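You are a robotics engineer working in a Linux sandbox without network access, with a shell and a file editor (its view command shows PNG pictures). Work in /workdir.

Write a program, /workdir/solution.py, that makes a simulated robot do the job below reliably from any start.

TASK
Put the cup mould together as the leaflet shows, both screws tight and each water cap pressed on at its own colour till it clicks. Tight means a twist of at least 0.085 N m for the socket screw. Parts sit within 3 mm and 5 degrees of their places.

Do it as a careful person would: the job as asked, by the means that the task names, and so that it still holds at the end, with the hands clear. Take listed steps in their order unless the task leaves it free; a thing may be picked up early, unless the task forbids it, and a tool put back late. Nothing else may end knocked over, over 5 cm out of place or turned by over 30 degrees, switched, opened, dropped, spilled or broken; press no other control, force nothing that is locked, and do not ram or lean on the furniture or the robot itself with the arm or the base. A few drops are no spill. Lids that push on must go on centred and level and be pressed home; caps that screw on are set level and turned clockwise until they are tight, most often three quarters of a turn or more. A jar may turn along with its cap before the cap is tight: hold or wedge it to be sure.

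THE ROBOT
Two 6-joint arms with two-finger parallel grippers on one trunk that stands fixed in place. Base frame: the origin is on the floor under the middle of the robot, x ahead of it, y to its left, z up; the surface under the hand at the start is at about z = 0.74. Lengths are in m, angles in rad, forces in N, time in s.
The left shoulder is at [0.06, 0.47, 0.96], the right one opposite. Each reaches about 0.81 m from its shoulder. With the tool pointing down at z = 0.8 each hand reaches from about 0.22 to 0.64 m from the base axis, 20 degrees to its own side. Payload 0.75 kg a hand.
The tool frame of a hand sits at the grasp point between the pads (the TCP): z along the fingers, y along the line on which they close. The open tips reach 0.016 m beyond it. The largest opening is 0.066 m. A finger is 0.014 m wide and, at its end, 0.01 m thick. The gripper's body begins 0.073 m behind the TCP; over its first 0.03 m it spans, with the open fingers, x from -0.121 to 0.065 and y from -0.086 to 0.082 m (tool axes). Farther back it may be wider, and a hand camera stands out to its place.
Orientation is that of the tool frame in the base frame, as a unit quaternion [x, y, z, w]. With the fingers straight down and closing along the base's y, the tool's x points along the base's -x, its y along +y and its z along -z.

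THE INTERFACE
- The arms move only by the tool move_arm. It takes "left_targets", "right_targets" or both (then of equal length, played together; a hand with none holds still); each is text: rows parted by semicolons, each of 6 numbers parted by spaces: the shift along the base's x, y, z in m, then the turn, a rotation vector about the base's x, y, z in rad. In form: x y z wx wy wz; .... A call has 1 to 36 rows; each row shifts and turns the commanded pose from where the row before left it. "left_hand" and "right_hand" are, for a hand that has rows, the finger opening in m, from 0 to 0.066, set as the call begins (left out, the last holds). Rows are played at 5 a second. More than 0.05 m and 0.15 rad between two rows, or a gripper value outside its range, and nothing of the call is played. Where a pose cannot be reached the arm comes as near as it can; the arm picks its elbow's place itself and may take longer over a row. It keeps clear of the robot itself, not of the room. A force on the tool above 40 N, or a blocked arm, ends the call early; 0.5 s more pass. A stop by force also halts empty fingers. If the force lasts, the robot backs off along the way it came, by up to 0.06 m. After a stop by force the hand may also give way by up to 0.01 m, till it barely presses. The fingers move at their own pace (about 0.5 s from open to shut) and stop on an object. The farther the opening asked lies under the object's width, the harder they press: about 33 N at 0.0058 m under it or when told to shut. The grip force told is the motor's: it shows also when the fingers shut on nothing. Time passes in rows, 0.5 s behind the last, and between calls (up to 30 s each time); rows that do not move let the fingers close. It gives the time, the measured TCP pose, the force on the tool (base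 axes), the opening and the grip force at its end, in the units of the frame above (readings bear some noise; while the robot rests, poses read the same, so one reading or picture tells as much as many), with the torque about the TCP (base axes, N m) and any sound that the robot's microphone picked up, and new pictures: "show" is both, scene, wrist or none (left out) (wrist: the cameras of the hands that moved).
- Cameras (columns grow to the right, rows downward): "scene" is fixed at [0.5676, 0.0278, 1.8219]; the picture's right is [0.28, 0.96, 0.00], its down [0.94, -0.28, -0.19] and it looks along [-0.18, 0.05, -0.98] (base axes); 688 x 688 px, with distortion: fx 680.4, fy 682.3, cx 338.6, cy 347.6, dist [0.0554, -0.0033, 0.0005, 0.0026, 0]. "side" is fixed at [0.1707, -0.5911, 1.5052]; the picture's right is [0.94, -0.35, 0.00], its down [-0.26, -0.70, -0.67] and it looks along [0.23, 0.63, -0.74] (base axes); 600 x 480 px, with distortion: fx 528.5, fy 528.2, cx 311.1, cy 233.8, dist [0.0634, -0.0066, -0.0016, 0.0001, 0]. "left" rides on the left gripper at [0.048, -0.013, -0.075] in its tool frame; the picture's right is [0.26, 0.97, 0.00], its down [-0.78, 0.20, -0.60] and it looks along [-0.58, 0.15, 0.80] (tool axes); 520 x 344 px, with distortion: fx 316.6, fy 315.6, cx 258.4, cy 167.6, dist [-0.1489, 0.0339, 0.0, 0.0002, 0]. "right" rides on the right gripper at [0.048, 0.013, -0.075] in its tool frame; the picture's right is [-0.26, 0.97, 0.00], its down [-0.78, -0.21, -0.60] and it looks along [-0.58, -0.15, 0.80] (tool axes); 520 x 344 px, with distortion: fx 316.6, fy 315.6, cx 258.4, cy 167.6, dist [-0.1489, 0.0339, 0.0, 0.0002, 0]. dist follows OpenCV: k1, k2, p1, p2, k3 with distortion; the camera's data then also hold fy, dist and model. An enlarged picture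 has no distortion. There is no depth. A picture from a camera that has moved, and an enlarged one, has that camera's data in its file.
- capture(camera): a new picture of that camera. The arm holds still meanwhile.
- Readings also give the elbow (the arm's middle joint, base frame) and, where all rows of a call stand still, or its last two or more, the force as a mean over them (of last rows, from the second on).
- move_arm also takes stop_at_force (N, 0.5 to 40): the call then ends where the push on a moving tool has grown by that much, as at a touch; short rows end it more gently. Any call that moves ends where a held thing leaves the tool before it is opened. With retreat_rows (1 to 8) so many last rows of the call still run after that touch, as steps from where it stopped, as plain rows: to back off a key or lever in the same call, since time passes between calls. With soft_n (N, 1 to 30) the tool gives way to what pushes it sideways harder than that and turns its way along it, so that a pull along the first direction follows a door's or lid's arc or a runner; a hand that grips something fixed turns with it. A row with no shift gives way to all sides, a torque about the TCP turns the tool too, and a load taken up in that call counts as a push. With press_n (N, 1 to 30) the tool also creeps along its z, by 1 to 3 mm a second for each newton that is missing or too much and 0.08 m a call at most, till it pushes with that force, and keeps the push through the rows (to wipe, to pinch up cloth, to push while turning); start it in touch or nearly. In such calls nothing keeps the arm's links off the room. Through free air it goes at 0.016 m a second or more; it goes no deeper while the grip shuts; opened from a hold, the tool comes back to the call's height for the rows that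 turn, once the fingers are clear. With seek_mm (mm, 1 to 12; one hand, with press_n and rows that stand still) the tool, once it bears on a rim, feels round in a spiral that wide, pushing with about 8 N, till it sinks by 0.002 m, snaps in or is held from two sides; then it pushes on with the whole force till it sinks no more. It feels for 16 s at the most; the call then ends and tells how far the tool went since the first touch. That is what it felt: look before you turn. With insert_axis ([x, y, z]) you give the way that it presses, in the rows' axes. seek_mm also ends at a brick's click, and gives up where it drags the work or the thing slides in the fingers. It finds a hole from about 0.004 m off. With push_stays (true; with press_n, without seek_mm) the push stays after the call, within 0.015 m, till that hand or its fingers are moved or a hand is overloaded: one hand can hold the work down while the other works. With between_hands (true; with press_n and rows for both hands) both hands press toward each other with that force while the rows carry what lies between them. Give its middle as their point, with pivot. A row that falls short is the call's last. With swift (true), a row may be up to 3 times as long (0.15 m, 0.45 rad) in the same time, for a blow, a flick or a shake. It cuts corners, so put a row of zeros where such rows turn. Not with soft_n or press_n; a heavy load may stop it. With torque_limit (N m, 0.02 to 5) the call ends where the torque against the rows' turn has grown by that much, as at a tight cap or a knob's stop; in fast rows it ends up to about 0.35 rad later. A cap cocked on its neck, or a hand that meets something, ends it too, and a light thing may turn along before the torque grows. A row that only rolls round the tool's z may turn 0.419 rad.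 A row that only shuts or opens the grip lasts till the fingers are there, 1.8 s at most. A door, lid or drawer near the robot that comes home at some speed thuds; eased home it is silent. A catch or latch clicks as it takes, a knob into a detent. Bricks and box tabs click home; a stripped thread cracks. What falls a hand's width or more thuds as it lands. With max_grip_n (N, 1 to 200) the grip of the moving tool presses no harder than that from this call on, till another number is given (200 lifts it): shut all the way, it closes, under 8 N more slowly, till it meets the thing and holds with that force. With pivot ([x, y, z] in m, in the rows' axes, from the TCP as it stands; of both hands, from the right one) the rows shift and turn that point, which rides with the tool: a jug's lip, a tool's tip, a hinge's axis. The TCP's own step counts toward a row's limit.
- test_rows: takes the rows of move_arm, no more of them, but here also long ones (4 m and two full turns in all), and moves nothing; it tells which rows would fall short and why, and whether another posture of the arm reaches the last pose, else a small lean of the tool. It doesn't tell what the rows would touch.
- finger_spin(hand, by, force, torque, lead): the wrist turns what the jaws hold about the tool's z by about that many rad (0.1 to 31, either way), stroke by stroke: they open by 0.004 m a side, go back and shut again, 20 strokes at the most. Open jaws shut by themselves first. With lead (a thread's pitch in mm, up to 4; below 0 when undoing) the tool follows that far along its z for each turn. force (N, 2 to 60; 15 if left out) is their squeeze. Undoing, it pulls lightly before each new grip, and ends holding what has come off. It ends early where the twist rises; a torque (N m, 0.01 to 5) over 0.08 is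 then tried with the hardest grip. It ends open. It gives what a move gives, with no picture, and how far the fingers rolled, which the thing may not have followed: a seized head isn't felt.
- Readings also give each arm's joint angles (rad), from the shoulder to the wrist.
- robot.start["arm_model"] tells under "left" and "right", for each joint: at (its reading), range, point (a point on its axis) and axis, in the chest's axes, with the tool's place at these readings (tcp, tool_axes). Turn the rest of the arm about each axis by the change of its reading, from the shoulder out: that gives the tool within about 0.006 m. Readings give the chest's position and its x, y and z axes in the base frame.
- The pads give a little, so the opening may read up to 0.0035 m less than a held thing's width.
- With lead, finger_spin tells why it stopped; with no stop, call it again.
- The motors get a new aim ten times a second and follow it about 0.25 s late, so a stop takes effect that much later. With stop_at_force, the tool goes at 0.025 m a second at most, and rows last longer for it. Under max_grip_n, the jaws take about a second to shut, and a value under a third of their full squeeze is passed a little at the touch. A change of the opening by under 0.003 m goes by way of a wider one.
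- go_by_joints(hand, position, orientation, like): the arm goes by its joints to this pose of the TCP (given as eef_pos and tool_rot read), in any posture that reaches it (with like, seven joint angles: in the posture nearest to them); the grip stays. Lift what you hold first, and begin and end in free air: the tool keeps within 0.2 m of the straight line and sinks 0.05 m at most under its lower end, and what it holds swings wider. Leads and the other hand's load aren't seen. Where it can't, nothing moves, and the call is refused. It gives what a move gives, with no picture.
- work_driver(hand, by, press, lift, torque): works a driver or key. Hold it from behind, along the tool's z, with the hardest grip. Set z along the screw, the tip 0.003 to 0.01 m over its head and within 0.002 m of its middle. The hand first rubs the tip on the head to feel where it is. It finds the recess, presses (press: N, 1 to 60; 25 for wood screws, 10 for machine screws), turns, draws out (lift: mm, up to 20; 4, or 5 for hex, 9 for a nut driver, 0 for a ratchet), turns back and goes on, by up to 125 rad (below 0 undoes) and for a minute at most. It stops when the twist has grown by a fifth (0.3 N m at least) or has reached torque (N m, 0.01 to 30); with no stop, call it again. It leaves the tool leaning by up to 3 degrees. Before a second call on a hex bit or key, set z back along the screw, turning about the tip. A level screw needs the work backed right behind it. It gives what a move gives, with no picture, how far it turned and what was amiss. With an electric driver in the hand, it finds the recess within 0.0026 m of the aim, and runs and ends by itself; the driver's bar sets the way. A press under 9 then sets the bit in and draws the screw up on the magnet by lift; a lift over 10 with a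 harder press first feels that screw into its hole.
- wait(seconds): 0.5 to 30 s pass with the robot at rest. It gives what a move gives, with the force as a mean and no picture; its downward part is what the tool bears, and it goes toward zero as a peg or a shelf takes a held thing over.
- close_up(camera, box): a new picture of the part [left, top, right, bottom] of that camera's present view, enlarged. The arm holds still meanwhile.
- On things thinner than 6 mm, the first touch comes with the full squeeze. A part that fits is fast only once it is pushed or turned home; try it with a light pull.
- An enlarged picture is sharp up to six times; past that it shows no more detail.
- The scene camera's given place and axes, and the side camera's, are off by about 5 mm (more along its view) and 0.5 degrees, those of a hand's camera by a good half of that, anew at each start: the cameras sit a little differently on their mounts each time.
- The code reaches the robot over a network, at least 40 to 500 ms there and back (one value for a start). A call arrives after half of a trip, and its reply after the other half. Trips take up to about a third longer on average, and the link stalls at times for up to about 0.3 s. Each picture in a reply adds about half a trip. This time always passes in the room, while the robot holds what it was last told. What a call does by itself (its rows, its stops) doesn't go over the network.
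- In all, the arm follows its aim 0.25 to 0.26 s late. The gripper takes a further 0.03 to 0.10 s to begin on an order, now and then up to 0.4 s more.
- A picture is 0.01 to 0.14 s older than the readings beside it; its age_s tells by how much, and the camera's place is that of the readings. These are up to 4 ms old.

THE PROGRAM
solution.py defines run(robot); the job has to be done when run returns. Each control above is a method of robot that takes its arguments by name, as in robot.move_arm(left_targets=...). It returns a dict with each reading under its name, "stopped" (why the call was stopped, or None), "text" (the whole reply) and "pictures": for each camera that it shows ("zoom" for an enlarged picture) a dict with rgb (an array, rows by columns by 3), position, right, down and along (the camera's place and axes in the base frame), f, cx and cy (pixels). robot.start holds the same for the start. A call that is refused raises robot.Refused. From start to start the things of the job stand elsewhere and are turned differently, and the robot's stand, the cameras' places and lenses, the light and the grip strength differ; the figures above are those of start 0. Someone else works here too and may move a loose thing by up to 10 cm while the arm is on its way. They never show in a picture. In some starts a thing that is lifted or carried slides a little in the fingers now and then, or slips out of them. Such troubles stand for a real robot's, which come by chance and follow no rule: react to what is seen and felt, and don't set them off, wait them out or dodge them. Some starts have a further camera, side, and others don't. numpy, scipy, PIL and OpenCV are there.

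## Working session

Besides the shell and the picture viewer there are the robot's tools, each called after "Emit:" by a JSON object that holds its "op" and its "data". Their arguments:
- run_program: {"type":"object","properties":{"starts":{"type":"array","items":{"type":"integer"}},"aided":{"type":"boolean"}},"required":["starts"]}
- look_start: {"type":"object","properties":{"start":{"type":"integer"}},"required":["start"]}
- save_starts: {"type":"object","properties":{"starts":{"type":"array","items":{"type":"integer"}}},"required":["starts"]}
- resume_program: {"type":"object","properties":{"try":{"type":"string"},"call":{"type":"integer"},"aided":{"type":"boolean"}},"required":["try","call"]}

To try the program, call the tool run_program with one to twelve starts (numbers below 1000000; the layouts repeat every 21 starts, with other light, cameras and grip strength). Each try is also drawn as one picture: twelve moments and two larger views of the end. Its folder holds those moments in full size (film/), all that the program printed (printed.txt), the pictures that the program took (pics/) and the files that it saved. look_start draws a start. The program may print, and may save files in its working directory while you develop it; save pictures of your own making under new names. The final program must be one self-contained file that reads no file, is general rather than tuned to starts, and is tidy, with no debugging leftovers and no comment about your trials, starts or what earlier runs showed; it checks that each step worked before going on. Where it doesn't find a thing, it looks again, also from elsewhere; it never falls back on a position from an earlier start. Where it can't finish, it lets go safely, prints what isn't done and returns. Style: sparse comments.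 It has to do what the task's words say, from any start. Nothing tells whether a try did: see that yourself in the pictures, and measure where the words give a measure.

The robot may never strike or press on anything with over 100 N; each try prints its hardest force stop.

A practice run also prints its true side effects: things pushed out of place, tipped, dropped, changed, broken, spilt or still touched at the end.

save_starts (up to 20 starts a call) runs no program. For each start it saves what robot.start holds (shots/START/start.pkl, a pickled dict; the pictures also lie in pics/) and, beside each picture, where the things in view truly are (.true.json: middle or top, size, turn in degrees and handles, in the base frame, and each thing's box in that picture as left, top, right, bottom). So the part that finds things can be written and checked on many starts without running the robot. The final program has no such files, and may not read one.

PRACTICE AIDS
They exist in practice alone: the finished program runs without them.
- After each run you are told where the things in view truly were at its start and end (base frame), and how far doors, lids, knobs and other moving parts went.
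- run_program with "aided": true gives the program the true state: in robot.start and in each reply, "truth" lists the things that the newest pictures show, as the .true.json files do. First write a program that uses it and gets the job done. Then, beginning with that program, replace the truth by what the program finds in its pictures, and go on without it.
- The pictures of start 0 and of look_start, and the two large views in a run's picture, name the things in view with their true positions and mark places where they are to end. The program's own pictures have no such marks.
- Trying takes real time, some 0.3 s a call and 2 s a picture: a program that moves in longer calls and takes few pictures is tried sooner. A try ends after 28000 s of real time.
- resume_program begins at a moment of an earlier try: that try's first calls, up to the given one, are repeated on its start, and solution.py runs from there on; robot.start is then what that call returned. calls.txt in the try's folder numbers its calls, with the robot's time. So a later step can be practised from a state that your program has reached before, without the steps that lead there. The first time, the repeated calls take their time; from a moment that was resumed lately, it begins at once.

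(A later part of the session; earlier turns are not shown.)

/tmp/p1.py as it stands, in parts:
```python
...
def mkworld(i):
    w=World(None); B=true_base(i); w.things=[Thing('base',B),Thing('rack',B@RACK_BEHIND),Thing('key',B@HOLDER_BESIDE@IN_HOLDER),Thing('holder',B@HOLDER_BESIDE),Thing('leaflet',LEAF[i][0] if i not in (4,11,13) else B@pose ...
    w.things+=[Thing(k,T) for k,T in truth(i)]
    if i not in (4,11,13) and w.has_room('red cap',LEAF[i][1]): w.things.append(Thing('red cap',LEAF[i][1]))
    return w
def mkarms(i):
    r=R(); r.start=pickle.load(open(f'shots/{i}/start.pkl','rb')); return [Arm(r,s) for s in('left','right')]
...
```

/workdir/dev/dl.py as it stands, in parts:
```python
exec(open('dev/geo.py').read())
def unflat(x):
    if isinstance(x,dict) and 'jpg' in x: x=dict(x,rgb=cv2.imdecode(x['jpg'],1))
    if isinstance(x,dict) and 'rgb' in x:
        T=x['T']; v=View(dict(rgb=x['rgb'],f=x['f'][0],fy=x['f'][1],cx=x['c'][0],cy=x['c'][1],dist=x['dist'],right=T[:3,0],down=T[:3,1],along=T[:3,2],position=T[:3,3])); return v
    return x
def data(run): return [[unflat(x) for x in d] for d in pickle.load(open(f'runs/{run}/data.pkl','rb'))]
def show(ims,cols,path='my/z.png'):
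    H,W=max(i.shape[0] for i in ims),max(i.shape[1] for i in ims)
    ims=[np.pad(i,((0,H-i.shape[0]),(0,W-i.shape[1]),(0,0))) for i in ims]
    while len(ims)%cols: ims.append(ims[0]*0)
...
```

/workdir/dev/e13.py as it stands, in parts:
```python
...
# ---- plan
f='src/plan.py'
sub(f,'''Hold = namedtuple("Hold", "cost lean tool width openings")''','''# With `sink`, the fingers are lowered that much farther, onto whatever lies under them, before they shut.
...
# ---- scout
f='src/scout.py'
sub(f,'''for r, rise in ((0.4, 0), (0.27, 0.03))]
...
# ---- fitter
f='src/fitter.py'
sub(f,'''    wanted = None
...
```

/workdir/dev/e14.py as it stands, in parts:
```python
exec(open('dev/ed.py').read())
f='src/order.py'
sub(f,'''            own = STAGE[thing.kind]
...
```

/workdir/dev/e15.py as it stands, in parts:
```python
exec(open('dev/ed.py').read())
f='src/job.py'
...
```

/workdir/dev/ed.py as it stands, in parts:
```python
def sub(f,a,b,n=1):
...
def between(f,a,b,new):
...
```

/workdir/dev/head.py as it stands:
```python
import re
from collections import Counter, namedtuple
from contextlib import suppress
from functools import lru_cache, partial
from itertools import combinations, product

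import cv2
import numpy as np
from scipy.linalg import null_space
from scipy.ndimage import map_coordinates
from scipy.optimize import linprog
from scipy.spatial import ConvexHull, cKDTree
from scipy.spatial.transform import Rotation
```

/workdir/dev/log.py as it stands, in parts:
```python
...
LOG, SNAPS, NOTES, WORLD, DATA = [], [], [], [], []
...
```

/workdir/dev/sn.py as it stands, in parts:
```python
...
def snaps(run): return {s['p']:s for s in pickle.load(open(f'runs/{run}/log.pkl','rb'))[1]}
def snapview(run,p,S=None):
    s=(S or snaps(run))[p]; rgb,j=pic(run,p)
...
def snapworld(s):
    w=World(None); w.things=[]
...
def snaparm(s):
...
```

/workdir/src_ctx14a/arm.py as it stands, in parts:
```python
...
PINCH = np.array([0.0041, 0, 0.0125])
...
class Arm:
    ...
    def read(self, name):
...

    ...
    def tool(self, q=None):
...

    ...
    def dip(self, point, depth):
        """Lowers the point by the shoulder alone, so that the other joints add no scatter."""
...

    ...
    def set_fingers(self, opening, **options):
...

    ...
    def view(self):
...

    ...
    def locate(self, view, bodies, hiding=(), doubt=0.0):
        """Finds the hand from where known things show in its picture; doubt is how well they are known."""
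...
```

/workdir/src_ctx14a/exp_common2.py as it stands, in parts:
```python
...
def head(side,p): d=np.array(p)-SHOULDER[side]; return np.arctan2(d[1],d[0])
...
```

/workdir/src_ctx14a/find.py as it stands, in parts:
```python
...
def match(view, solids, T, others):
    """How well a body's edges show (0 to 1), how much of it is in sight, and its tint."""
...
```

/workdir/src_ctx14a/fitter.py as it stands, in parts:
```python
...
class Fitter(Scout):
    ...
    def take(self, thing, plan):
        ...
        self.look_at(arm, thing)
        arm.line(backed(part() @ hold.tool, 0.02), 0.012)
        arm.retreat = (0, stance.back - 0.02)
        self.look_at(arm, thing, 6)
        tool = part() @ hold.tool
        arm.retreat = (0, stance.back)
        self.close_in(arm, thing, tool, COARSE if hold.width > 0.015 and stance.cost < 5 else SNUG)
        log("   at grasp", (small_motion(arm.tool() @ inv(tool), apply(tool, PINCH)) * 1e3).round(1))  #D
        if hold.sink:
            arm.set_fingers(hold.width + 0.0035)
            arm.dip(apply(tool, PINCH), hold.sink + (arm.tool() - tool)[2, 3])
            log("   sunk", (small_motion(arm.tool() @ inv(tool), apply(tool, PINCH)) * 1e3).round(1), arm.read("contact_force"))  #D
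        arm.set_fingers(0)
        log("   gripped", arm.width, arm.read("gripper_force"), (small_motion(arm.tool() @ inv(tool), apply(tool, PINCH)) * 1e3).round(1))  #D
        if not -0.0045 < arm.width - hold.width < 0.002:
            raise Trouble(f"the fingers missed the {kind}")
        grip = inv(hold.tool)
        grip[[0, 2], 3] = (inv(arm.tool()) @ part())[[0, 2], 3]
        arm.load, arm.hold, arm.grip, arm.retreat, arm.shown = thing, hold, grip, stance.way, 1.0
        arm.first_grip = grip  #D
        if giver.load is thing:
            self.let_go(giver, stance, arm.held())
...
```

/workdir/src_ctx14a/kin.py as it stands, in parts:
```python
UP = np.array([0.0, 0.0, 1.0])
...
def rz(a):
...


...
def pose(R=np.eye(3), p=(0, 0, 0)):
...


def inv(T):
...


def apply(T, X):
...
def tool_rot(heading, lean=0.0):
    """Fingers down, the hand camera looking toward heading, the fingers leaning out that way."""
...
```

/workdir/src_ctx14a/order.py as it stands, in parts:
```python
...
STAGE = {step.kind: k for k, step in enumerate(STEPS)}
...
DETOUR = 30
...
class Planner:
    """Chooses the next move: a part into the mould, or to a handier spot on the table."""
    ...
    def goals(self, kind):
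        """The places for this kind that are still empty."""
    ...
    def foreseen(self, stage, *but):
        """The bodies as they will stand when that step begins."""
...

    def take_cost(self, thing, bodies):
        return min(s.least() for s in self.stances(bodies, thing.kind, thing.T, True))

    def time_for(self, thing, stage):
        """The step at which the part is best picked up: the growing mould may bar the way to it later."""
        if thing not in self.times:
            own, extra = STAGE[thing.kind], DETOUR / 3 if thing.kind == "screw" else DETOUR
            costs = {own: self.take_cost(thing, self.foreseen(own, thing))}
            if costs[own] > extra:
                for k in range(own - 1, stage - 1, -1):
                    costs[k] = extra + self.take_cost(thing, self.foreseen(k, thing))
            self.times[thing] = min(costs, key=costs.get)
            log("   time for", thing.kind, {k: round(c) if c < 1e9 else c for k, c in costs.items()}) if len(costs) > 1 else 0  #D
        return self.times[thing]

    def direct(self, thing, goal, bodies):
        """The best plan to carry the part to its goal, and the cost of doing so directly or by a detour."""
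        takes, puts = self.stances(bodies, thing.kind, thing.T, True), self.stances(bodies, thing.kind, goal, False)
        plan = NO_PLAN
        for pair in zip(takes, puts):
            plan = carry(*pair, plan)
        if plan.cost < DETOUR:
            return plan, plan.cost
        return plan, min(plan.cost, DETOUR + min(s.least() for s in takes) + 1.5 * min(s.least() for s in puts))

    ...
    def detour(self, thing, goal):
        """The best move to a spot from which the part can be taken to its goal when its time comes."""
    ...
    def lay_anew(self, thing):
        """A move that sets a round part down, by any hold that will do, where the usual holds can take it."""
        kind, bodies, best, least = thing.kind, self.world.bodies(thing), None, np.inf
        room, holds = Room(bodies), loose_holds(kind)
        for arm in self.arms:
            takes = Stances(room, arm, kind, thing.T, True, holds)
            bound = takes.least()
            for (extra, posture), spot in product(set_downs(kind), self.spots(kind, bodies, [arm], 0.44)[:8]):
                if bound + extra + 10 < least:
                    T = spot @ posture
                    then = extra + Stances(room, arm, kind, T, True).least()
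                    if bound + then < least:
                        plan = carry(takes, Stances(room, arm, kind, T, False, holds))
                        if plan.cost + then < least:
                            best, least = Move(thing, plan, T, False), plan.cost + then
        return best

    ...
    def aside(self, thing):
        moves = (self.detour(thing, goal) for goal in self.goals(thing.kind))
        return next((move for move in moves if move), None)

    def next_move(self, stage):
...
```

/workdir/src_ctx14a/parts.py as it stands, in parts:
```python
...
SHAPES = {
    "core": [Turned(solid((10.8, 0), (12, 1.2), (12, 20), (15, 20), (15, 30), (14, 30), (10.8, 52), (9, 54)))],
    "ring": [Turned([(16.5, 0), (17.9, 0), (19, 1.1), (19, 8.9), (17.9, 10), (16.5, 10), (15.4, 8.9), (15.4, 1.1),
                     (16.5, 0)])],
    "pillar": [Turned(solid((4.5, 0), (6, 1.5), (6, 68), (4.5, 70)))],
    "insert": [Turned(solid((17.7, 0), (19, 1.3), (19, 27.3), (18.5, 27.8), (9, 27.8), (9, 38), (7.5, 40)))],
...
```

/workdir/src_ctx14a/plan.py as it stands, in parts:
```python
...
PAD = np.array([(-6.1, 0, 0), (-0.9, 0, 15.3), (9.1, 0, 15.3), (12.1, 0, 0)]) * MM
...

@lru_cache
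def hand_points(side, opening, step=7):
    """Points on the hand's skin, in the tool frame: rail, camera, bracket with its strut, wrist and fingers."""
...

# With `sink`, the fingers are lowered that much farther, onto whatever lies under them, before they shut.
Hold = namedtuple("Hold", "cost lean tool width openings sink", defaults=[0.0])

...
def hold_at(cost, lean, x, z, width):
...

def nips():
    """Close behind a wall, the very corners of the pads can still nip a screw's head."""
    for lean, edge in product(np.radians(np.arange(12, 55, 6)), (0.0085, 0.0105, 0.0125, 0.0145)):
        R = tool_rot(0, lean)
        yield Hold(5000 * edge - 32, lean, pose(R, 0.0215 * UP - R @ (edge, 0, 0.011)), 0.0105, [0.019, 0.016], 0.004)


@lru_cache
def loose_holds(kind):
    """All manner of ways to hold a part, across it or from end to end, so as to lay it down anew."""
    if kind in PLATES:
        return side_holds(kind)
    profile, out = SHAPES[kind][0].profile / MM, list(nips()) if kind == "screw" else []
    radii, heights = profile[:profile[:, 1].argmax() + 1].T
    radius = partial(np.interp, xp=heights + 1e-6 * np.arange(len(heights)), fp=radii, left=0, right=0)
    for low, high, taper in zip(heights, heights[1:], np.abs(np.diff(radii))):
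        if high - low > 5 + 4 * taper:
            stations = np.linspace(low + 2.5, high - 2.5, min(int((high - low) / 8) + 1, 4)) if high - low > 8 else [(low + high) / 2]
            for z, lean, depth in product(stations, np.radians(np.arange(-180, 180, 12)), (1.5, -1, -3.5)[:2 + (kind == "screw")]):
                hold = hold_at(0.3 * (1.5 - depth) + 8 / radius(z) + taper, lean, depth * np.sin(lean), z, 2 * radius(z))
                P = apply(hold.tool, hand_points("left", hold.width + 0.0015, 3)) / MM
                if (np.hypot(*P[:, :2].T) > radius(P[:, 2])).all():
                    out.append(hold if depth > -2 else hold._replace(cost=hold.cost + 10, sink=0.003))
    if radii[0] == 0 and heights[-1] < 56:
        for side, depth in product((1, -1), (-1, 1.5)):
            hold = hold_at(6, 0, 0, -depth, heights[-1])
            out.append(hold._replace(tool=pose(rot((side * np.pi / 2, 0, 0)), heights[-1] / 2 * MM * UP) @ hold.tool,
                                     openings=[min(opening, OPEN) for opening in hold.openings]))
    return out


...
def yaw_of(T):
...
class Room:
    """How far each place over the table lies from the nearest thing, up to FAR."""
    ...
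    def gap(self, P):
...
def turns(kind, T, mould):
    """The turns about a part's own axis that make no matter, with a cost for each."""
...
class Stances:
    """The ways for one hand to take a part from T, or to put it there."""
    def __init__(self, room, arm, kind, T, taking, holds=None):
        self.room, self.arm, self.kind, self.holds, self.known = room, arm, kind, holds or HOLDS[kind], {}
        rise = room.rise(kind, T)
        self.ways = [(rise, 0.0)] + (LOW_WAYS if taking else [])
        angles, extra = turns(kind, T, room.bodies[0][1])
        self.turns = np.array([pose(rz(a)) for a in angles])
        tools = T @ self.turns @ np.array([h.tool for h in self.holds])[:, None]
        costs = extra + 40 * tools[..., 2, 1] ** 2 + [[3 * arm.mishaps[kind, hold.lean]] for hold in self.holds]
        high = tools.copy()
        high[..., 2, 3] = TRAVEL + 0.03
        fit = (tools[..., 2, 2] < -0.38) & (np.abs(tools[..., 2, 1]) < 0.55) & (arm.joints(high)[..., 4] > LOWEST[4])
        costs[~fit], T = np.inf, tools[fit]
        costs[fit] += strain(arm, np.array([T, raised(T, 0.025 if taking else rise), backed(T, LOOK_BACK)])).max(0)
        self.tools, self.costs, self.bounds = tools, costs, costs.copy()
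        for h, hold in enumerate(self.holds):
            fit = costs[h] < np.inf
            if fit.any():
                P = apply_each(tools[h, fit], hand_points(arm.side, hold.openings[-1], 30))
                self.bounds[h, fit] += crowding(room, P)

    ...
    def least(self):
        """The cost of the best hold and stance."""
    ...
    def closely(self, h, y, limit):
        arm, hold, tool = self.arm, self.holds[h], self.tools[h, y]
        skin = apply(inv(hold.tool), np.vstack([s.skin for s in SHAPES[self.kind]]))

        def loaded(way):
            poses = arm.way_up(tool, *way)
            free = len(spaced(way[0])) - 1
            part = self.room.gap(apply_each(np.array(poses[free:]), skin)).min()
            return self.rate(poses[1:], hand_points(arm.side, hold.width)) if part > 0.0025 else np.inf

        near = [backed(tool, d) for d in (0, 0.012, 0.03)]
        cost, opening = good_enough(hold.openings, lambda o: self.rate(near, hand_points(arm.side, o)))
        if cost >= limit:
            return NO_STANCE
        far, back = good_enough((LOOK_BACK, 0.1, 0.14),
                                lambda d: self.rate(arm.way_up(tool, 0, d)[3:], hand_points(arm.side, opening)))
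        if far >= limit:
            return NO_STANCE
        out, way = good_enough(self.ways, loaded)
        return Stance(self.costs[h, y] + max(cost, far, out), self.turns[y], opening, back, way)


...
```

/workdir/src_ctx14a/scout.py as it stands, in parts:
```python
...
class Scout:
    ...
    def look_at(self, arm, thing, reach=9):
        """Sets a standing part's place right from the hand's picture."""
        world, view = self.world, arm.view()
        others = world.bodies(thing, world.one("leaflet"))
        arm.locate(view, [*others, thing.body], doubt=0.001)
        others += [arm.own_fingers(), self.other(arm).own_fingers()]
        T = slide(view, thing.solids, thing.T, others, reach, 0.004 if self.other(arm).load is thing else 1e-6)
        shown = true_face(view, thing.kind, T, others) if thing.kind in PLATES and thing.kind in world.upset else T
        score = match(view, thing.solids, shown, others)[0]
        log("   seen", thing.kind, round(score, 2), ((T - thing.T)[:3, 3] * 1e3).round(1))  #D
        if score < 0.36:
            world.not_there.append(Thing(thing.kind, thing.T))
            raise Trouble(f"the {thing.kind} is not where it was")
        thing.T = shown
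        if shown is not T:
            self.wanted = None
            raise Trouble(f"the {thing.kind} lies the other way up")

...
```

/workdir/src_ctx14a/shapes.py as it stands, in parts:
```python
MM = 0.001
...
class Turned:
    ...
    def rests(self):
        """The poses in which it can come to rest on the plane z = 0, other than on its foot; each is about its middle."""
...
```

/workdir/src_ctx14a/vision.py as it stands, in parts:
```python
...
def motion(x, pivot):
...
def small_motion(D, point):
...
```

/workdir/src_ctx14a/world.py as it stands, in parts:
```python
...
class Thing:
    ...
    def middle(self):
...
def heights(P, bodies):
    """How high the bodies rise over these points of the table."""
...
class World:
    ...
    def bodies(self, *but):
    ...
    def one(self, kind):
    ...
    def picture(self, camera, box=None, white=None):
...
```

```bash
cd /workdir; export OMP_NUM_THREADS=1 OPENBLAS_NUM_THREADS=1; cat > dev/t6.py <<'E'
exec(open('dev/sn.py').read())
def log(*a): pass
for run,ps in (('029_start58',(138,139,140,141)),('029_start79',(143,144,145,146))):
    S=snaps(run)
    for p in ps:
        w=snapworld(S[p]); R=w.one('rack').T
        print(run,p,'rack in base',((inv(w.one('base').T)@R)[:3,3]*1e3).round(1),round(np.degrees(yaw_of(inv(w.one('base').T)@R)),2),[((inv(R)@t.T)[:3,3]*1e3).round(1) for t in w.things if t.kind=='screw' and not t.placed])
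    L=pickle.load(open(f'runs/{run}/log.pkl','rb'))[0]
    s=S[ps[2]]; a=snaparm(s); w=snapworld(s); v,_=snapview(run,ps[2],S); a.locate(v,w.bodies(w.one('leaflet')),doubt=0.001)
    i=[k for k,l in enumerate(L) if l[0]=='left' and np.allclose(l[2],s['q'],atol=1e-9)][0]
    for l in L[i:i+15]:
        T=a.tool(l[6]); print('   ',l[1],((inv(R)@T@pose(p=(0.0091,0,0.0153)))[:3,3]*1e3).round(1),'q',(l[6]*1e3).round(),'cmd-q',((l[5]-l[6])*1e3).round(1),'way',l[4])
    print('band',l[7]*1e3)
E
timeout 300 python3 dev/t6.py
```

```text
029_start58 138 rack in base [ -0. 137.  -0.] -0.01 [array([ 8. , 20.4, -0. ]), array([ -58. , -154.5,   69.8])]
029_start58 139 rack in base [ -0. 137.  -0.] -0.01 [array([ 8. , 20.4, -0. ])]
029_start58 140 rack in base [ -0. 137.  -0.] -0.01 [array([ 7.9, 18.8, -0. ])]
029_start58 141 rack in base [ -0. 137.  -0.] -0.01 []
    True [ 8.4 19.2 34.7] q [-756. 1121.  768.  443.  572. -686.] cmd-q [ 5.8 15.4 -6.8 -7.   0.7  6.5] way [ 1.  1. -1. -1.  1.  1.]
    True [ 7.  22.5 35.9] q [-754. 1122.  768.  466.  564. -721.] cmd-q [ 1.7 14.2 -6.3 -2.3  9.5  8.1] way [ 0.  0.  0.  1.  0. -1.]
    True [ 8.  19.7 35.2] q [-754. 1122.  763.  433.  576. -677.] cmd-q [  1.7  14.2  -1.3  16.2  -4.4 -17.5] way [ 0.  0.  0. -1.  1.  1.]
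    True [ 9.1 22.1 36.6] q [-754. 1124.  761.  449.  564. -700.] cmd-q [ 1.7 12.2  0.7 -0.6  9.7  4.1] way [ 0.  0.  0.  1.  0. -1.]
    True [ 7.8 20.5 34.3] q [-754. 1124.  764.  443.  571. -689.] cmd-q [ 1.7 12.2 -2.3  1.5  8.1 -1. ] way [ 0.  0.  0. -1.  1.  1.]
    True [ 7.5 20.6 35. ] q [-754. 1124.  761.  442.  576. -684.] cmd-q [  1.7  12.2   0.7  10.5   1.8 -15.7] way [ 0.  0.  0.  1.  0. -1.]
    True [11.  27.  27.4] q [-749. 1178.  679.  415.  593. -653.] cmd-q [  3.2  19.  -13.2  -2.4  10.    3.5] way [ 1.  1. -1. -1.  1.  1.]
    True [10.1 26.4 18. ] q [-749. 1187.  695.  433.  567. -672.] cmd-q [ 2.3  8.7 11.3  1.9 -2.4 -3.5] way [ 0.  0.  1.  1. -1. -1.]
    True [12.4 28.2 25.9] q [-749. 1190.  661.  412.  595. -649.] cmd-q [ 2.3  5.7 11.1  3.5 -3.4 -5.3] way [ 0.  0. -1. -1.  1.  1.]
    True [11.2 26.8 20.9] q [-749. 1190.  677.  419.  583. -663.] cmd-q [ 2.3  5.7 -1.1 -1.2 10.   4.1] way [ 0.  0.  1.  1.  0. -1.]
    True [ 8.5 28.  20.1] q [-749. 1190.  681.  443.  585. -691.] cmd-q [-6.5  5.7 -3.9  9.7  6.9 -5.3] way [-1.  0.  0.  1.  1. -1.]
    True [10.2 27.5 22. ] q [-756. 1190.  679.  471.  588. -717.] cmd-q [-2.4  5.7 -1.9  2.3  3.1 -1.7] way [-1.  0.  0.  1.  0. -1.]
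    False [10.7 26.5 18.8] q [-759. 1197.  675.  480.  590. -728.] cmd-q [ 0.8 15.7  2.1 -6.9  1.1  9. ] way [0. 1. 0. 0. 0. 0.]
    False [ -2.8 -10.  163.1] q [-782.  799.  963.  426.  696. -665.] cmd-q [ -1.8 -16.8 -14.7  -0.1  11.2  -1.9] way [-1. -1. -1. -1.  1.  1.]
    True [ -79.5 -162.6  167.3] q [-787.  415. 1473.   51.  930. -182.] cmd-q [  0.1 -13.9   1.5   2.    7.2   0.9] way [-1. -1.  1. -1.  1.  1.]
band [ 1.9059 14.8445  4.8817  1.765   2.904   2.6152]
029_start79 143 rack in base [ -0.  137.1  -0. ] -0.02 [array([ 7.9, 20.7,  0. ]), array([ -57.3, -154.2,   69. ])]
029_start79 144 rack in base [ -0.  137.1  -0. ] -0.02 [array([ 7.9, 20.7,  0. ])]
029_start79 145 rack in base [ -0.  137.1  -0. ] -0.02 [array([ 7.5, 19. ,  0. ])]
029_start79 146 rack in base [ -0.  137.1  -0. ] -0.02 [array([ 7.3, 18.4,  0. ])]
    True [ 8.6 18.3 35.3] q [-754. 1114.  782.  433.  560. -682.] cmd-q [ 0.9 16.1 -7.  10.   5.5 -9.1] way [ 1.  1. -1. -1.  1.  1.]
    True [ 6.7 19.8 35.3] q [-754. 1115.  782.  454.  562. -698.] cmd-q [ 1.3 14.8 -6.7 -9.1  3.2  4.6] way [ 0.  0.  0.  1.  1. -1.]
    True [ 6.8 19.9 34.7] q [-754. 1117.  780.  454.  562. -698.] cmd-q [  1.3  12.8  -4.7 -12.4   2.9   8.7] way [ 0.  0.  0. -1.  0.  1.]
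    True [ 7.3 20.1 35.4] q [-754. 1117.  778.  452.  562. -698.] cmd-q [  1.3  12.8  -2.7 -10.1   2.8   8.2] way [ 0.  0.  0. -1.  0.  1.]
    True [ 7.3 18.4 32.9] q [-754. 1121.  773.  435.  571. -684.] cmd-q [ 1.3  8.8  2.3  4.1 -4.4 -2.8] way [ 0.  0.  0. -1.  1.  1.]
    True [ 7.3 21.  35.7] q [-756. 1121.  771.  468.  567. -724.] cmd-q [-3.8  8.8  4.3  0.6  1.   4.5] way [-1.  0.  0.  1.  0. -1.]
    True [11.  25.3 26.8] q [-752. 1173.  693.  429.  588. -675.] cmd-q [ 3.6 15.8 -9.3 -8.9  5.6 13.5] way [ 1.  1. -1. -1.  1.  1.]
    True [ 8.3 24.5 19.2] q [-750. 1176.  712.  440.  571. -684.] cmd-q [ 0.7 12.6  5.7  8.2 -3.4 -8.6] way [ 0.  0.  1.  1. -1. -1.]
    True [10.3 25.5 23.6] q [-750. 1180.  688.  422.  588. -668.] cmd-q [ 0.7  8.6  8.2  3.1 -9.5  0.2] way [ 0.  0. -1. -1.  1.  1.]
    True [12.  24.1 21.9] q [-747. 1180.  691.  389.  579. -630.] cmd-q [ 3.3  8.6  2.4 -1.   1.8  1.2] way [ 1.  0.  0. -1.  0.  1.]
    True [ 9.2 25.1 22.1] q [-745. 1180.  688.  394.  590. -635.] cmd-q [  0.5   8.6   5.4  14.7  -3.  -15.4] way [ 0.  0.  0.  1.  1. -1.]
    False [ 7.7 24.7 16.3] q [-745. 1187.  693.  405.  583. -644.] cmd-q [ 0.5 14.8  0.4  0.   5.  -2.9] way [0. 1. 0. 0. 0. 0.]
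    False [  6.3  23.7 166.3] q [-744. 1002.  555.  295.  888. -489.] cmd-q [  1.2 -23.4   7.4   1.3  -4.2  -2.1] way [ 1. -1. -1. -1.  1.  1.]
    True [ -84.5 -160.1  171.1] q [-773.  400. 1487.   40.  920. -154.] cmd-q [ -3.1 -11.4   9.1   3.6   6.7   0. ] way [-1. -1.  1. -1.  1.  1.]
    True [ -92.4 -160.9  169. ] q [-766.  389. 1510.   49.  918. -159.] cmd-q [  3.1 -13.5   7.7  -1.3  -3.5  -0.4] way [ 1. -1.  1.  1. -1. -1.]
band [ 1.7484 15.0729  5.7335  2.6271  1.7283  3.0476]
```

```bash
cd /workdir; export OMP_NUM_THREADS=1 OPENBLAS_NUM_THREADS=1; cat dev/ed.py; cat > dev/e16.py <<'E'
exec(open('dev/ed.py').read())
f='src/plan.py'
sub(f,'''# With `sink`, the fingers are lowered that much farther, onto whatever lies under them, before they shut.
Hold = namedtuple("Hold", "cost lean tool width openings sink", defaults=[0.0])''',
'''# With `sink`, the fingers are lowered that much farther, or onto whatever lies under them, before they shut.
# With `skew`, they come askew and turn the part straight as they shut.
Hold = namedtuple("Hold", "cost lean tool width openings sink skew", defaults=[0.0, np.eye(4)])''')
between(f,'def nips():','@lru_cache\ndef loose_holds','''def nips():
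    """Close behind a wall, the corners of the pads can still be lowered round a screw's head."""
    for lean, sink in product(np.radians(np.arange(12, 55, 6)), (0.005, 0.008, 0.011)):
        R = tool_rot(0, lean)
        yield Hold(10 + 1000 * sink, lean, pose(R, (0.003 + 0.3 * sink, 0, 0.0145 + sink) - R @ PAD[2]), 0.01, [0.019, 0.016], sink)


''')
between(f,'    for low, high, taper in zip(heights','    if radii[0] == 0 and heights','''
    def straddles(tool, opening):
        P = apply(tool, hand_points("left", opening, 3)) / MM
        return (np.hypot(*P[:, :2].T) > radius(P[:, 2])).all()

    for low, high, taper in zip(heights, heights[1:], np.abs(np.diff(radii))):
        if high - low > 5 + 4 * taper:
            stations = np.linspace(low + 2.5, high - 2.5, min(int((high - low) / 8) + 1, 4)) if high - low > 8 else [(low + high) / 2]
            for z, lean, depth in product(stations, np.radians(np.arange(-180, 180, 12)), (1.5, -1)):
                hold = hold_at(0.3 * (1.5 - depth) + 8 / radius(z) + taper, lean, depth * np.sin(lean), z, 2 * radius(z))
                if straddles(hold.tool, hold.width + 0.0015):
                    out.append(hold)
                    for angle in np.radians([-36, -18, 18, 36]) if kind == "screw" and depth < 0 else ():
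                        skew = motion(np.r_[0, 0, 0, angle, 0, 0], z * MM * UP)
                        openings = [o for o in (0.028, 0.024, 0.02) if straddles(skew @ hold.tool, o - 0.005)]
                        out += [hold._replace(cost=hold.cost + 4 + 30 * angle ** 2, openings=openings, skew=skew)] * bool(openings)
''')
sub(f,'''        tools = T @ self.turns @ np.array([h.tool for h in self.holds])[:, None]
''','''        self.skews = [hold.skew if taking else np.eye(4) for hold in self.holds]
        tools = T @ self.turns @ (np.array(self.skews) @ [hold.tool for hold in self.holds])[:, None]
''')
sub(f,'max(cost, far, out), self.turns[y], opening','max(cost, far, out), self.turns[y] @ self.skews[h], opening')
f='src/fitter.py'
between(f,'        if hold.sink:','        arm.set_fingers(0)\n','''        for _ in range(3 if hold.sink else 0):
            if (left := hold.sink + (arm.tool() - tool)[2, 3]) > 0.001:
                arm.dip(apply(tool, PINCH), left)
                log("   sunk", (small_motion(arm.tool() @ inv(tool), apply(tool, PINCH)) * 1e3).round(1), arm.read("contact_force"), ((LOG[-1][5] - arm.q) * 1e3).round(1))  #D
''')
f='src/scout.py'
sub(f,'''        score = match(view, thing.solids, shown, others)[0]
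        log("   seen", thing.kind, round(score, 2), ((T''','''        score, sight, _ = match(view, thing.solids, shown, others)
        log("   seen", thing.kind, round(score, 2), round(sight, 2), ((T''')
sub(f,'''        thing.T = shown
        if shown is not T:''','''        ray, shift = (T - view.T)[:2, 3], (T - thing.T)[:2, 3]
        if sight < 0.4 and np.linalg.norm(shift) < 0.004:
            T[:2, 3] -= ray * (ray @ shift) / (ray @ ray)
        thing.T = shown
        if shown is not T:''')
sub(f,'''"""Sets a standing part's place right from the hand's picture."""''','''"""Sets a standing part's place right from the hand's picture; a mere glimpse of it tells no distance."""''')
f='src/order.py'
between(f,'    def take_cost(','    def direct(','''    def take_cost(self, thing, bodies):
        """The cost of taking the part by a usual hold or, where that is dear, by any."""
        room = Room(bodies)
        cost = min(Stances(room, arm, thing.kind, thing.T, True).least() for arm in self.arms)
        for arm in self.arms if thing.round and cost > 2 * DETOUR else ():
            cost = min(cost, DETOUR + Stances(room, arm, thing.kind, thing.T, True, loose_holds(thing.kind)).least())
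        return cost

    def time_for(self, thing, stage):
        """The step at which the part is best picked up: the growing mould may bar the way to it, or to where it falls."""
        if thing not in self.times:
            own, (extra, growth) = STAGE[thing.kind], (3, 0.08) if thing.kind == "screw" else (DETOUR, 0)
            costs = {}
            for k in range(own, stage - 1, -1):
                if k == own or costs[own] > extra + 2:
                    costs[k] = extra * (k < own) + self.take_cost(thing, self.foreseen(k, thing)) * (1 + growth * k)
            self.times[thing] = min(costs, key=costs.get, default=own)
            log("   time for", thing.kind, {k: round(c) if c < 1e9 else c for k, c in costs.items()}) if len(costs) > 1 else 0  #D
        return self.times[thing]

''')
sub(f,'''        room, holds = Room(bodies), loose_holds(kind)
        for arm in self.arms:
            takes = Stances(room, arm, kind, thing.T, True, holds)
            bound''','''        room, later, holds = Room(bodies), Room(self.foreseen(STAGE[kind], thing)), loose_holds(kind)
        for arm in self.arms:
            takes = Stances(room, arm, kind, thing.T, True, holds)
            bound''')
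sub(f,'then = extra + Stances(room, arm, kind, T, True).least()','then = extra + Stances(later, arm, kind, T, True).least()')
sub(f,'''        moves = (self.detour(thing, goal) for goal in self.goals(thing.kind))
        return next((move for move in moves if move), None)
''','''        move = next(filter(None, (self.detour(thing, goal) for goal in self.goals(thing.kind))), None)
        dear = thing.round and (move is None or move.plan.cost > 2 * DETOUR)
        return dear and self.lay_anew(thing) or move
''')
E
python3 dev/e16.py; sed -n '/^def loose_holds/,/^def set_downs/p' src/plan.py; (timeout 500 python3 dev/p1.py 16 18 0 7 12 > my/a.txt 2>&1 &  timeout 500 python3 dev/p1.py 13 15 3 6 8 10 > my/b.txt 2>&1; wait); cat my/a.txt my/b.txt | cut -c1-420
```

```text
def sub(f,a,b,n=1):
    s=open(f).read(); assert s.count(a)>=1,(f,a); assert n==0 or s.count(a)==n,(f,a,s.count(a)); open(f,'w').write(s.replace(a,b))
def between(f,a,b,new):
    s=open(f).read(); assert s.count(a)==1,(f,a,s.count(a)); i=s.index(a); j=s.index(b,i+1) if b else len(s); open(f,'w').write(s[:i]+new+s[j:])
def loose_holds(kind):
    """All manner of ways to hold a part, across it or from end to end, so as to lay it down anew."""
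    if kind in PLATES:
        return side_holds(kind)
    profile, out = SHAPES[kind][0].profile / MM, list(nips()) if kind == "screw" else []
    radii, heights = profile[:profile[:, 1].argmax() + 1].T
    radius = partial(np.interp, xp=heights + 1e-6 * np.arange(len(heights)), fp=radii, left=0, right=0)

    def straddles(tool, opening):
        P = apply(tool, hand_points("left", opening, 3)) / MM
        return (np.hypot(*P[:, :2].T) > radius(P[:, 2])).all()

    for low, high, taper in zip(heights, heights[1:], np.abs(np.diff(radii))):
        if high - low > 5 + 4 * taper:
            stations = np.linspace(low + 2.5, high - 2.5, min(int((high - low) / 8) + 1, 4)) if high - low > 8 else [(low + high) / 2]
            for z, lean, depth in product(stations, np.radians(np.arange(-180, 180, 12)), (1.5, -1)):
                hold = hold_at(0.3 * (1.5 - depth) + 8 / radius(z) + taper, lean, depth * np.sin(lean), z, 2 * radius(z))
                if straddles(hold.tool, hold.width + 0.0015):
                    out.append(hold)
                    for angle in np.radians([-36, -18, 18, 36]) if kind == "screw" and depth < 0 else ():
                        skew = motion(np.r_[0, 0, 0, angle, 0, 0], z * MM * UP)
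                        openings = [o for o in (0.028, 0.024, 0.02) if straddles(skew @ hold.tool, o - 0.005)]
                        out += [hold._replace(cost=hold.cost + 4 + 30 * angle ** 2, openings=openings, skew=skew)] * bool(openings)
    if radii[0] == 0 and heights[-1] < 56:
        for side, depth in product((1, -1), (-1, 1.5)):
            hold = hold_at(6, 0, 0, -depth, heights[-1])
            out.append(hold._replace(tool=pose(rot((side * np.pi / 2, 0, 0)), heights[-1] / 2 * MM * UP) @ hold.tool,
                                     openings=[min(opening, OPEN) for opening in hold.openings]))
    return out


def set_downs(kind):
[0 p0 0s 7r 7c]    time for screw {7: 90, 6: 89, 5: 84, 4: 80, 3: 75, 2: 70, 1: 66, 0: 61}
16 [0.46 0.03] screw:l42/3/2@0[  8. 158.]->[-350.   60.] insert:l8/0/9 insert:r15/1/9 24
[0 p0 0s 27r 27c]    time for screw {7: 23, 6: 15, 5: 14, 4: 11, 3: 10, 2: 10, 1: 9, 0: 7}
18 [0.51 0.13] screw:l29/2/0@0[ 38. 109.]->[-210.   90.] insert:r46/1/10 insert:l22/1/9 16
[0 p0 0s 44r 44c]    time for screw {7: inf, 6: inf, 5: inf, 4: 17, 3: 16, 2: 15, 1: 14, 0: 14}
[0 p0 0s 46r 46c]    time for screw {7: 9, 6: 8, 5: 7, 4: 6, 3: 6, 2: 5, 1: 5, 0: 5}
0 [0.46 0.03] screw:l29/6/1@0[-19. 118.]->[-210.   60.] screw:l29/0/1@0[17. 90.]->[-390.  140.] core:r46/3/6 insert:r15/0/9 insert:l8/0/9 24
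[0 p0 0s 69r 69c]    time for screw {7: 14, 6: 16, 5: 16, 4: 15, 3: 14, 2: 14, 1: 13, 0: 12}
7 [ 0.41 -0.02] screw:r22/4/1@0[ 85. 154.]->[ -40. -150.] insert:l22/1/9 insert:r0/0/9 red cap:l50/2/9 26
[0 p0 0s 93r 92c]    time for screw {7: 7, 6: 10, 5: 10, 4: 9, 3: 9, 2: 8, 1: 8, 0: 8}
12 [ 0.46 -0.02] insert:r22/0/9 insert:r8/0/9 21
[0 p0 0s 4r 5c]    time for screw {7: 13, 6: 15, 5: 14, 4: 14, 3: 13, 2: 47, 1: 44, 0: 41}
[0 p0 0s 5r 6c]    time for screw {7: 7, 6: 10, 5: 9, 4: 9, 3: 9, 2: 8, 1: 8, 0: 8}
13 [0.51 0.13] insert:l8/0/9 insert:l22/0/9 18
[0 p0 0s 21r 22c]    time for screw {7: 11, 6: 11, 5: 11, 4: 10, 3: 10, 2: 9, 1: 9, 0: 9}
15 [ 0.46 -0.02] screw:r22/3/0@0[ 76. 116.]->[ -40. -180.] insert:r8/0/9 insert:r22/0/9 runner:l15/0/1@6[-339.  211.]->[-380.  140.]WEB bush:r36/1/8 21
[0 p0 0s 42r 42c]    time for screw {7: 10, 6: 8, 5: 8, 4: 6, 3: 6, 2: 6, 1: 5, 0: 5}
3 [ 0.46 -0.02] screw:l29/0/0@0[-19.  93.]->[-320.  160.] ring:r54/9/6(0.005, 0.06) insert:r15/0/10 insert:r8/0/9 23
[0 p0 0s 65r 65c]    time for screw {7: 7, 6: 10, 5: 9, 4: 9, 3: 9, 2: 10, 1: 9, 0: 9}
6 [0.46 0.08] insert:l8/0/9 insert:l0/0/9 18
[0 p0 0s 81r 81c]    time for ring {1: inf, 0: 35}
[0 p0 0s 83r 83c]    time for screw {7: 6, 6: 6, 5: 6, 4: 6, 3: 6, 2: 5, 1: 5, 0: 5}
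[0 p0 0s 87r 87c]    time for screw {7: inf, 6: inf, 5: inf, 4: 15, 3: 13, 2: 8, 1: 8, 0: 7}
8 [0.51 0.03] ring:l29/4/1@0[-17.  81.]->[  70. -150.] screw:r29/0/0@0[93. 90.]->[ -30. -110.] screw:l36/2/1@0[33. 71.]->[  30. -110.] insert:l22/1/9 insert:r22/0/10 25
10 [ 0.46 -0.12] stripper:l50/4/6 insert:r0/0/9 insert:r0/0/9 20
```

```bash
cd /workdir; export OMP_NUM_THREADS=1 OPENBLAS_NUM_THREADS=1; cat > dev/t7.py <<'E'
exec(open('dev/p1.py').read().split("if __name__")[0])
i,stage=map(int,sys.argv[1:3]); w=mkworld(i); arms=mkarms(i); w.red_side=1; P=Planner(w,arms); B=w.one('base').T
room=Room(P.foreseen(stage,*[t for t in w.things if t.kind=='screw'])); rest=[T for T in SHAPES['screw'][0].rests() if abs(T[2,2])<0.5][0]
H=loose_holds('screw'); H0=[h for h in H if h.skew[1,1]==1]; rng=np.random.default_rng(0); print(i,stage,len(H),len(H0))
for y in (70,85,100,112,162,180,200,220):
    row=[]
    for x in (-90,-45,0,45,90):
        t=Thing('screw',pose(rz(rng.uniform(0,6.28) if y not in (112,162) else rng.normal(0,.3)+np.pi/2+np.pi*rng.integers(2)))@rest); t.T[:2,3]-=t.middle[:2]; t.T=pose(p=apply(B,(x*MM,y*MM,0)))@t.T
        c=[min(Stances(room,a,'screw',t.T,True,h).least() for a in arms) for h in (H0,H)]
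        row.append('/'.join(f'{v:3.0f}' for v in c)+f' {np.degrees(np.arctan2(t.T[1,2],t.T[0,2])):4.0f}')
    print(y,' | '.join(row),flush=True)
E
time (timeout 280 python3 dev/t7.py 16 0 > my/a.txt 2>&1 &  timeout 280 python3 dev/t7.py 16 7 > my/b.txt 2>&1; wait); cat my/a.txt my/b.txt
```

```text
16 0 483 191
70  10/ 10 -131 | inf/inf   97 | inf/ 18   15 |   7/  7    6 | inf/inf  -67
85   3/  3  -32 |  11/ 11 -142 | inf/inf  -98 |   7/  7 -164 | inf/ 16  -24
100  44/ 21  -66 |   4/  4    1 |  14/ 14  -51 | inf/inf   12 |   8/  8  -97
112 inf/inf   77 | inf/inf  -95 | inf/inf   97 | inf/inf   88 | inf/inf  113
162 inf/inf  -84 | inf/inf  -74 | inf/inf   77 | inf/inf   74 | inf/inf  -86
180 inf/inf -112 | inf/inf  140 | inf/inf   49 | inf/inf -100 | inf/inf -171
200 inf/inf  112 | inf/inf  175 | inf/inf  -40 | inf/inf  -24 | inf/inf  129
220 inf/inf -154 | inf/inf  116 | inf/inf -146 | inf/inf  122 | inf/inf  141
16 7 483 191
70  10/ 10 -131 | inf/inf   97 | inf/inf   15 | inf/inf    6 | inf/inf  -67
85   6/  6  -32 |  28/ 17 -142 | inf/inf  -98 | inf/inf -164 | inf/ 19  -24
100  20/ 20  -66 | inf/inf    1 | inf/inf  -51 | inf/inf   12 |   8/  8  -97
112 inf/inf   77 | inf/inf  -95 | inf/inf   97 | inf/inf   88 | inf/inf  113
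162 inf/inf  -84 | inf/inf  -74 | inf/inf   77 | inf/inf   74 | inf/inf  -86
180 inf/inf -112 | inf/inf  140 | inf/inf   49 | inf/inf -100 | inf/inf -171
200 inf/inf  112 | inf/inf  175 | inf/inf  -40 | inf/inf  -24 | inf/inf  129
220 inf/inf -154 | inf/inf  116 | inf/inf -146 | inf/inf  122 | inf/inf  141
real	0m15.569s
user	0m29.420s
sys	0m0.709s
```

```bash
cd /workdir; export OMP_NUM_THREADS=1 OPENBLAS_NUM_THREADS=1; cat > dev/e17.py <<'E'
exec(open('dev/ed.py').read())
f='src/plan.py'
between(f,'''            for z, lean, depth in product(stations''','    if radii[0] == 0 and heights','''            for z, lean, depth in product(stations, np.radians(np.arange(-180, 180, 12)), (1.5, -1)):
                hold = hold_at(0.3 * (1.5 - depth) + 8 / radius(z) + taper, lean, depth * np.sin(lean), z, 2 * radius(z))
                out += [hold] * straddles(hold.tool, hold.width + 0.0015)
''')
between(f,'def nips():','@lru_cache\ndef loose_holds','''def straddles(kind, tool, opening):
    return SHAPES[kind][0].gap(apply(tool, hand_points("left", opening, 3))).min() > 0


def nips():
    """Ways to catch a screw's head in the corners of the pads: standing close behind a wall, or lying on the table."""
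    for lean, sink in product(np.radians(np.arange(12, 55, 6)), (0.005, 0.008, 0.011)):
        R = tool_rot(0, lean)
        yield Hold(10 + 1000 * sink, lean, pose(R, (0.003 + 0.3 * sink, 0, 0.0145 + sink) - R @ PAD[2]), 0.01, [0.019, 0.016], sink)
    for side, lean, angle in product((1, -1), np.radians(np.arange(36, 145, 9)), np.radians(np.arange(-40, 41, 10))):
        beyond = (side * (PAD - PINCH) @ tool_rot(0, side * lean)[0]).max() / MM
        hold, skew = hold_at(3, side * lean, side * (3.2 - beyond), 20.5, 10), motion(np.r_[0, 0, 0, angle, 0, 0], 0.0205 * UP)
        openings = [o for o in (0.03, 0.025, 0.021, 0.018, 0.016) if straddles("screw", skew @ hold.tool, o - 0.005)]
        if openings:
            yield hold._replace(cost=hold.cost + 40 * angle ** 2, openings=openings, skew=skew)


''')
between(f,'''    radius = partial(np.interp, xp=heights''','    for low, high, taper in zip(heights','''    radius = partial(np.interp, xp=heights + 1e-6 * np.arange(len(heights)), fp=radii)
''')
sub(f,'straddles(hold.tool, hold.width + 0.0015)','straddles(kind, hold.tool, hold.width + 0.0015)')
E
python3 dev/e17.py; sed -n '/^class Turned/,/^class /p' src/shapes.py; sed -i 's/(70,85,100,112,162,180,200,220)/(66,75,85,95,105,112,200)/' dev/t7.py;  time (timeout 280 python3 dev/t7.py 16 0 > my/a.txt 2>&1 &  timeout 280 python3 dev/t7.py 16 7 > my/b.txt 2>&1; wait); cat my/a.txt my/b.txt
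```

```text
class Turned:
    """A body of revolution: its profile as (radius, height) in mm, and circles drawn on it."""

    def __init__(self, profile, marks=(), at=(0, 0, 0)):
        self.profile = np.array(profile, float) * MM
        self.marks = np.array(marks, float).reshape(-1, 2) * MM
        self.at = np.array(at, float) * MM
        r, z = self.profile[:, 0].max(), self.profile[:, 1]
        self.lo, self.hi = self.at + [-r, -r, z.min()], self.at + [r, r, z.max()]
        a, b = self.profile[:-1], self.profile[1:]
        rims = np.vstack([np.linspace(p, q, 1 + int(abs(q[1] - p[1]) / 0.004), endpoint=False) for p, q in zip(a, b)])
        self.skin = np.vstack([circle(r, z, 0.006)[:, :3] for r, z in rims]) + self.at
        d = (b - a) / np.linalg.norm(b - a, axis=1)[:, None]
        inward = 0.12 * MM * np.c_[-d[:, 1], d[:, 0]]
        self.walls = a + inward + 0.12 * MM * d, b + inward - 0.12 * MM * d

    def curves(self, eye, step):
        eye = eye - self.at
        rims = np.vstack([self.profile[:-1], self.marks])
        out = [circle(r, z, step) for r, z in rims if r > 0]
        rho, phi = np.hypot(eye[0], eye[1]), np.arctan2(eye[1], eye[0])
        for (r0, z0), (r1, z1) in zip(self.profile[:-1], self.profile[1:]):
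            if z1 - z0 < 2.5 * MM:
                continue
            c = (r0 + (r1 - r0) * (eye[2] - z0) / (z1 - z0)) / (rho + 1e-9)
            for a in (phi + np.arccos(c), phi - np.arccos(c)) if abs(c) < 1 else ():
                u = np.array([np.cos(a), np.sin(a), 0])
                out.append(segment(r0 * u + z0 * UP, r1 * u + z1 * UP, step))
        return [c + np.r_[self.at, 0, 0, 0] for c in out]

    def rests(self):
        """The poses in which it can come to rest on the plane z = 0, other than on its foot; each is about its middle."""
        r, z = self.profile.T
        weights = np.diff(z) * (r[1:] ** 2 + r[:-1] ** 2)
        centre = np.array([0, weights @ (z[1:] + z[:-1]) / 2 / weights.sum()])
        hull, out = ConvexHull(np.r_[self.profile, self.profile * (-1, 1)]), []
        for ends, (nx, nz, offset) in zip(hull.points[hull.simplices], hull.equations):
            if nx > -1e-6 and nz > -0.9 and ((ends - centre) @ (nz, -nx)).prod() < 0:
                R = ry(np.arctan2(nx, -nz))
                out.append(pose(R, (-R[0, 2] * centre[1], 0, -offset)))
        return out

    def gap(self, P):
        """About how far the points lie outside it, hollows and undercuts counted as filled."""
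        P = P - self.at
        r, z = np.hypot(P[:, 0], P[:, 1]), P[:, 2]
        steps = self.profile[self.profile[:, 0] > 0]
        return np.maximum(np.maximum(r - steps[:, :1], z - steps[:, 1:]).min(0), steps[0, 1] - z)

    def hides(self, P, eye):
        P, D = P - self.at, eye - P
        a, b = self.walls
        dz = np.where(np.abs(D[:, 2:]) < 1e-9, 1e-9, D[:, 2:])
        t0, t1 = (a[:, 1] - P[:, 2:]) / dz, (b[:, 1] - a[:, 1]) / dz
        x0, y0 = P[:, :1] + t0 * D[:, :1], P[:, 1:2] + t0 * D[:, 1:2]
        x1, y1, dr = t1 * D[:, :1], t1 * D[:, 1:2], b[:, 0] - a[:, 0]
        A = x1 * x1 + y1 * y1 - dr * dr + 1e-18
        B = x0 * x1 + y0 * y1 - a[:, 0] * dr
        disc = B * B - A * (x0 * x0 + y0 * y0 - a[:, 0] ** 2)
        hit = np.zeros(len(P), bool)
        for sign in (1, -1):
            s = (-B + sign * np.sqrt(np.abs(disc))) / A
            t = t0 + s * t1
            hit |= ((disc > 0) & (s >= 0) & (s <= 1) & (t > 0) & (t < 1)).any(1)
        return hit


class Hull:
Traceback (most recent call last):
  File "/workdir/dev/t7.py", line 4, in <module>
    H=loose_holds('screw'); H0=[h for h in H if h.skew[1,1]==1]; rng=np.random.default_rng(0); print(i,stage,len(H),len(H0))
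  File "<string>", line 1707, in loose_holds
TypeError: can't multiply sequence by non-int of type 'numpy.bool'
Traceback (most recent call last):
  File "/workdir/dev/t7.py", line 4, in <module>
    H=loose_holds('screw'); H0=[h for h in H if h.skew[1,1]==1]; rng=np.random.default_rng(0); print(i,stage,len(H),len(H0))
  File "<string>", line 1707, in loose_holds
TypeError: can't multiply sequence by non-int of type 'numpy.bool'
real	0m3.014s
user	0m5.280s
sys	0m0.585s
```

```bash
cd /workdir; export OMP_NUM_THREADS=1 OPENBLAS_NUM_THREADS=1; cat > dev/e17.py <<'E'
exec(open('dev/ed.py').read())
f='src/plan.py'
between(f,'def straddles(','def nips():','''def flank(kind):
    """The radii and the rising heights of a round part's outer side, in mm."""
    profile = SHAPES[kind][0].profile / MM
    radii, heights = profile[:profile[:, 1].argmax() + 1].T
    return radii, heights + 1e-6 * np.arange(len(heights))


def straddles(kind, tool, opening):
    x, y, z = apply(tool, hand_points("left", opening, 3)).T / MM
    return all(np.hypot(x, y) > np.interp(z, *flank(kind)[::-1], 0, 0))


''')
between(f,'''    profile, out = SHAPES[kind][0].profile / MM, list(nips())''','    for low, high, taper in zip(heights','''    (radii, heights), out = flank(kind), list(nips()) if kind == "screw" else []
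''')
sub(f,'''                hold = hold_at(0.3 * (1.5 - depth) + 8 / radius(z) + taper, lean, depth * np.sin(lean), z, 2 * radius(z))
''','''                radius = np.interp(z, heights, radii)
                hold = hold_at(0.3 * (1.5 - depth) + 8 / radius + taper, lean, depth * np.sin(lean), z, 2 * radius)
''')
E
python3 dev/e17.py; time (timeout 280 python3 dev/t7.py 16 0 > my/a.txt 2>&1 &  timeout 280 python3 dev/t7.py 16 7 > my/b.txt 2>&1; wait); cat my/a.txt my/b.txt; grep -n partial src/*.py dev/head.py
```

```text
16 0 423 217
66  41/ 41 -131 | inf/inf   97 | inf/ 13   15 |   7/  7    6 | inf/inf  -67
75   3/  3  -32 | inf/ 39 -142 | inf/inf  -98 | inf/ 52 -164 |   8/  8  -24
85   3/  3  -66 |   4/  4    1 |   4/  4  -51 |   5/  5   12 |   4/  4  -97
95  16/ 16   63 |   6/  6  -49 |  29/  6 -165 | inf/  9  108 | inf/  7  152
105  13/  7   10 | inf/inf   45 |   8/  8 -119 |   6/  6 -127 |   4/  4 -139
112 inf/inf   92 | inf/inf -106 | inf/inf  -98 | inf/ 31 -107 | inf/inf  -94
200 inf/inf -100 | inf/inf -171 | inf/inf  112 | inf/inf  175 | inf/inf  -40
16 7 423 217
66  41/ 41 -131 | inf/inf   97 | inf/inf   15 | inf/inf    6 | inf/inf  -67
75   5/  5  -32 | inf/ 36 -142 | inf/inf  -98 | inf/inf -164 | inf/inf  -24
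85   5/  5  -66 |   7/  7    1 | inf/inf  -51 | inf/inf   12 |   4/  4  -97
95   8/  8   63 |  20/ 20  -49 | inf/inf -165 | inf/inf  108 | inf/ 19  152
105 inf/ 18   10 | inf/inf   45 | inf/inf -119 | inf/inf -127 | inf/ 11 -139
112 inf/inf   92 | inf/inf -106 | inf/inf  -98 | inf/inf -107 | inf/inf  -94
200 inf/inf -100 | inf/ 17 -171 | inf/inf  112 | inf/inf  175 | inf/inf  -40
dev/head.py:4:from functools import lru_cache, partial
real	0m12.604s
user	0m23.988s
sys	0m0.567s
```

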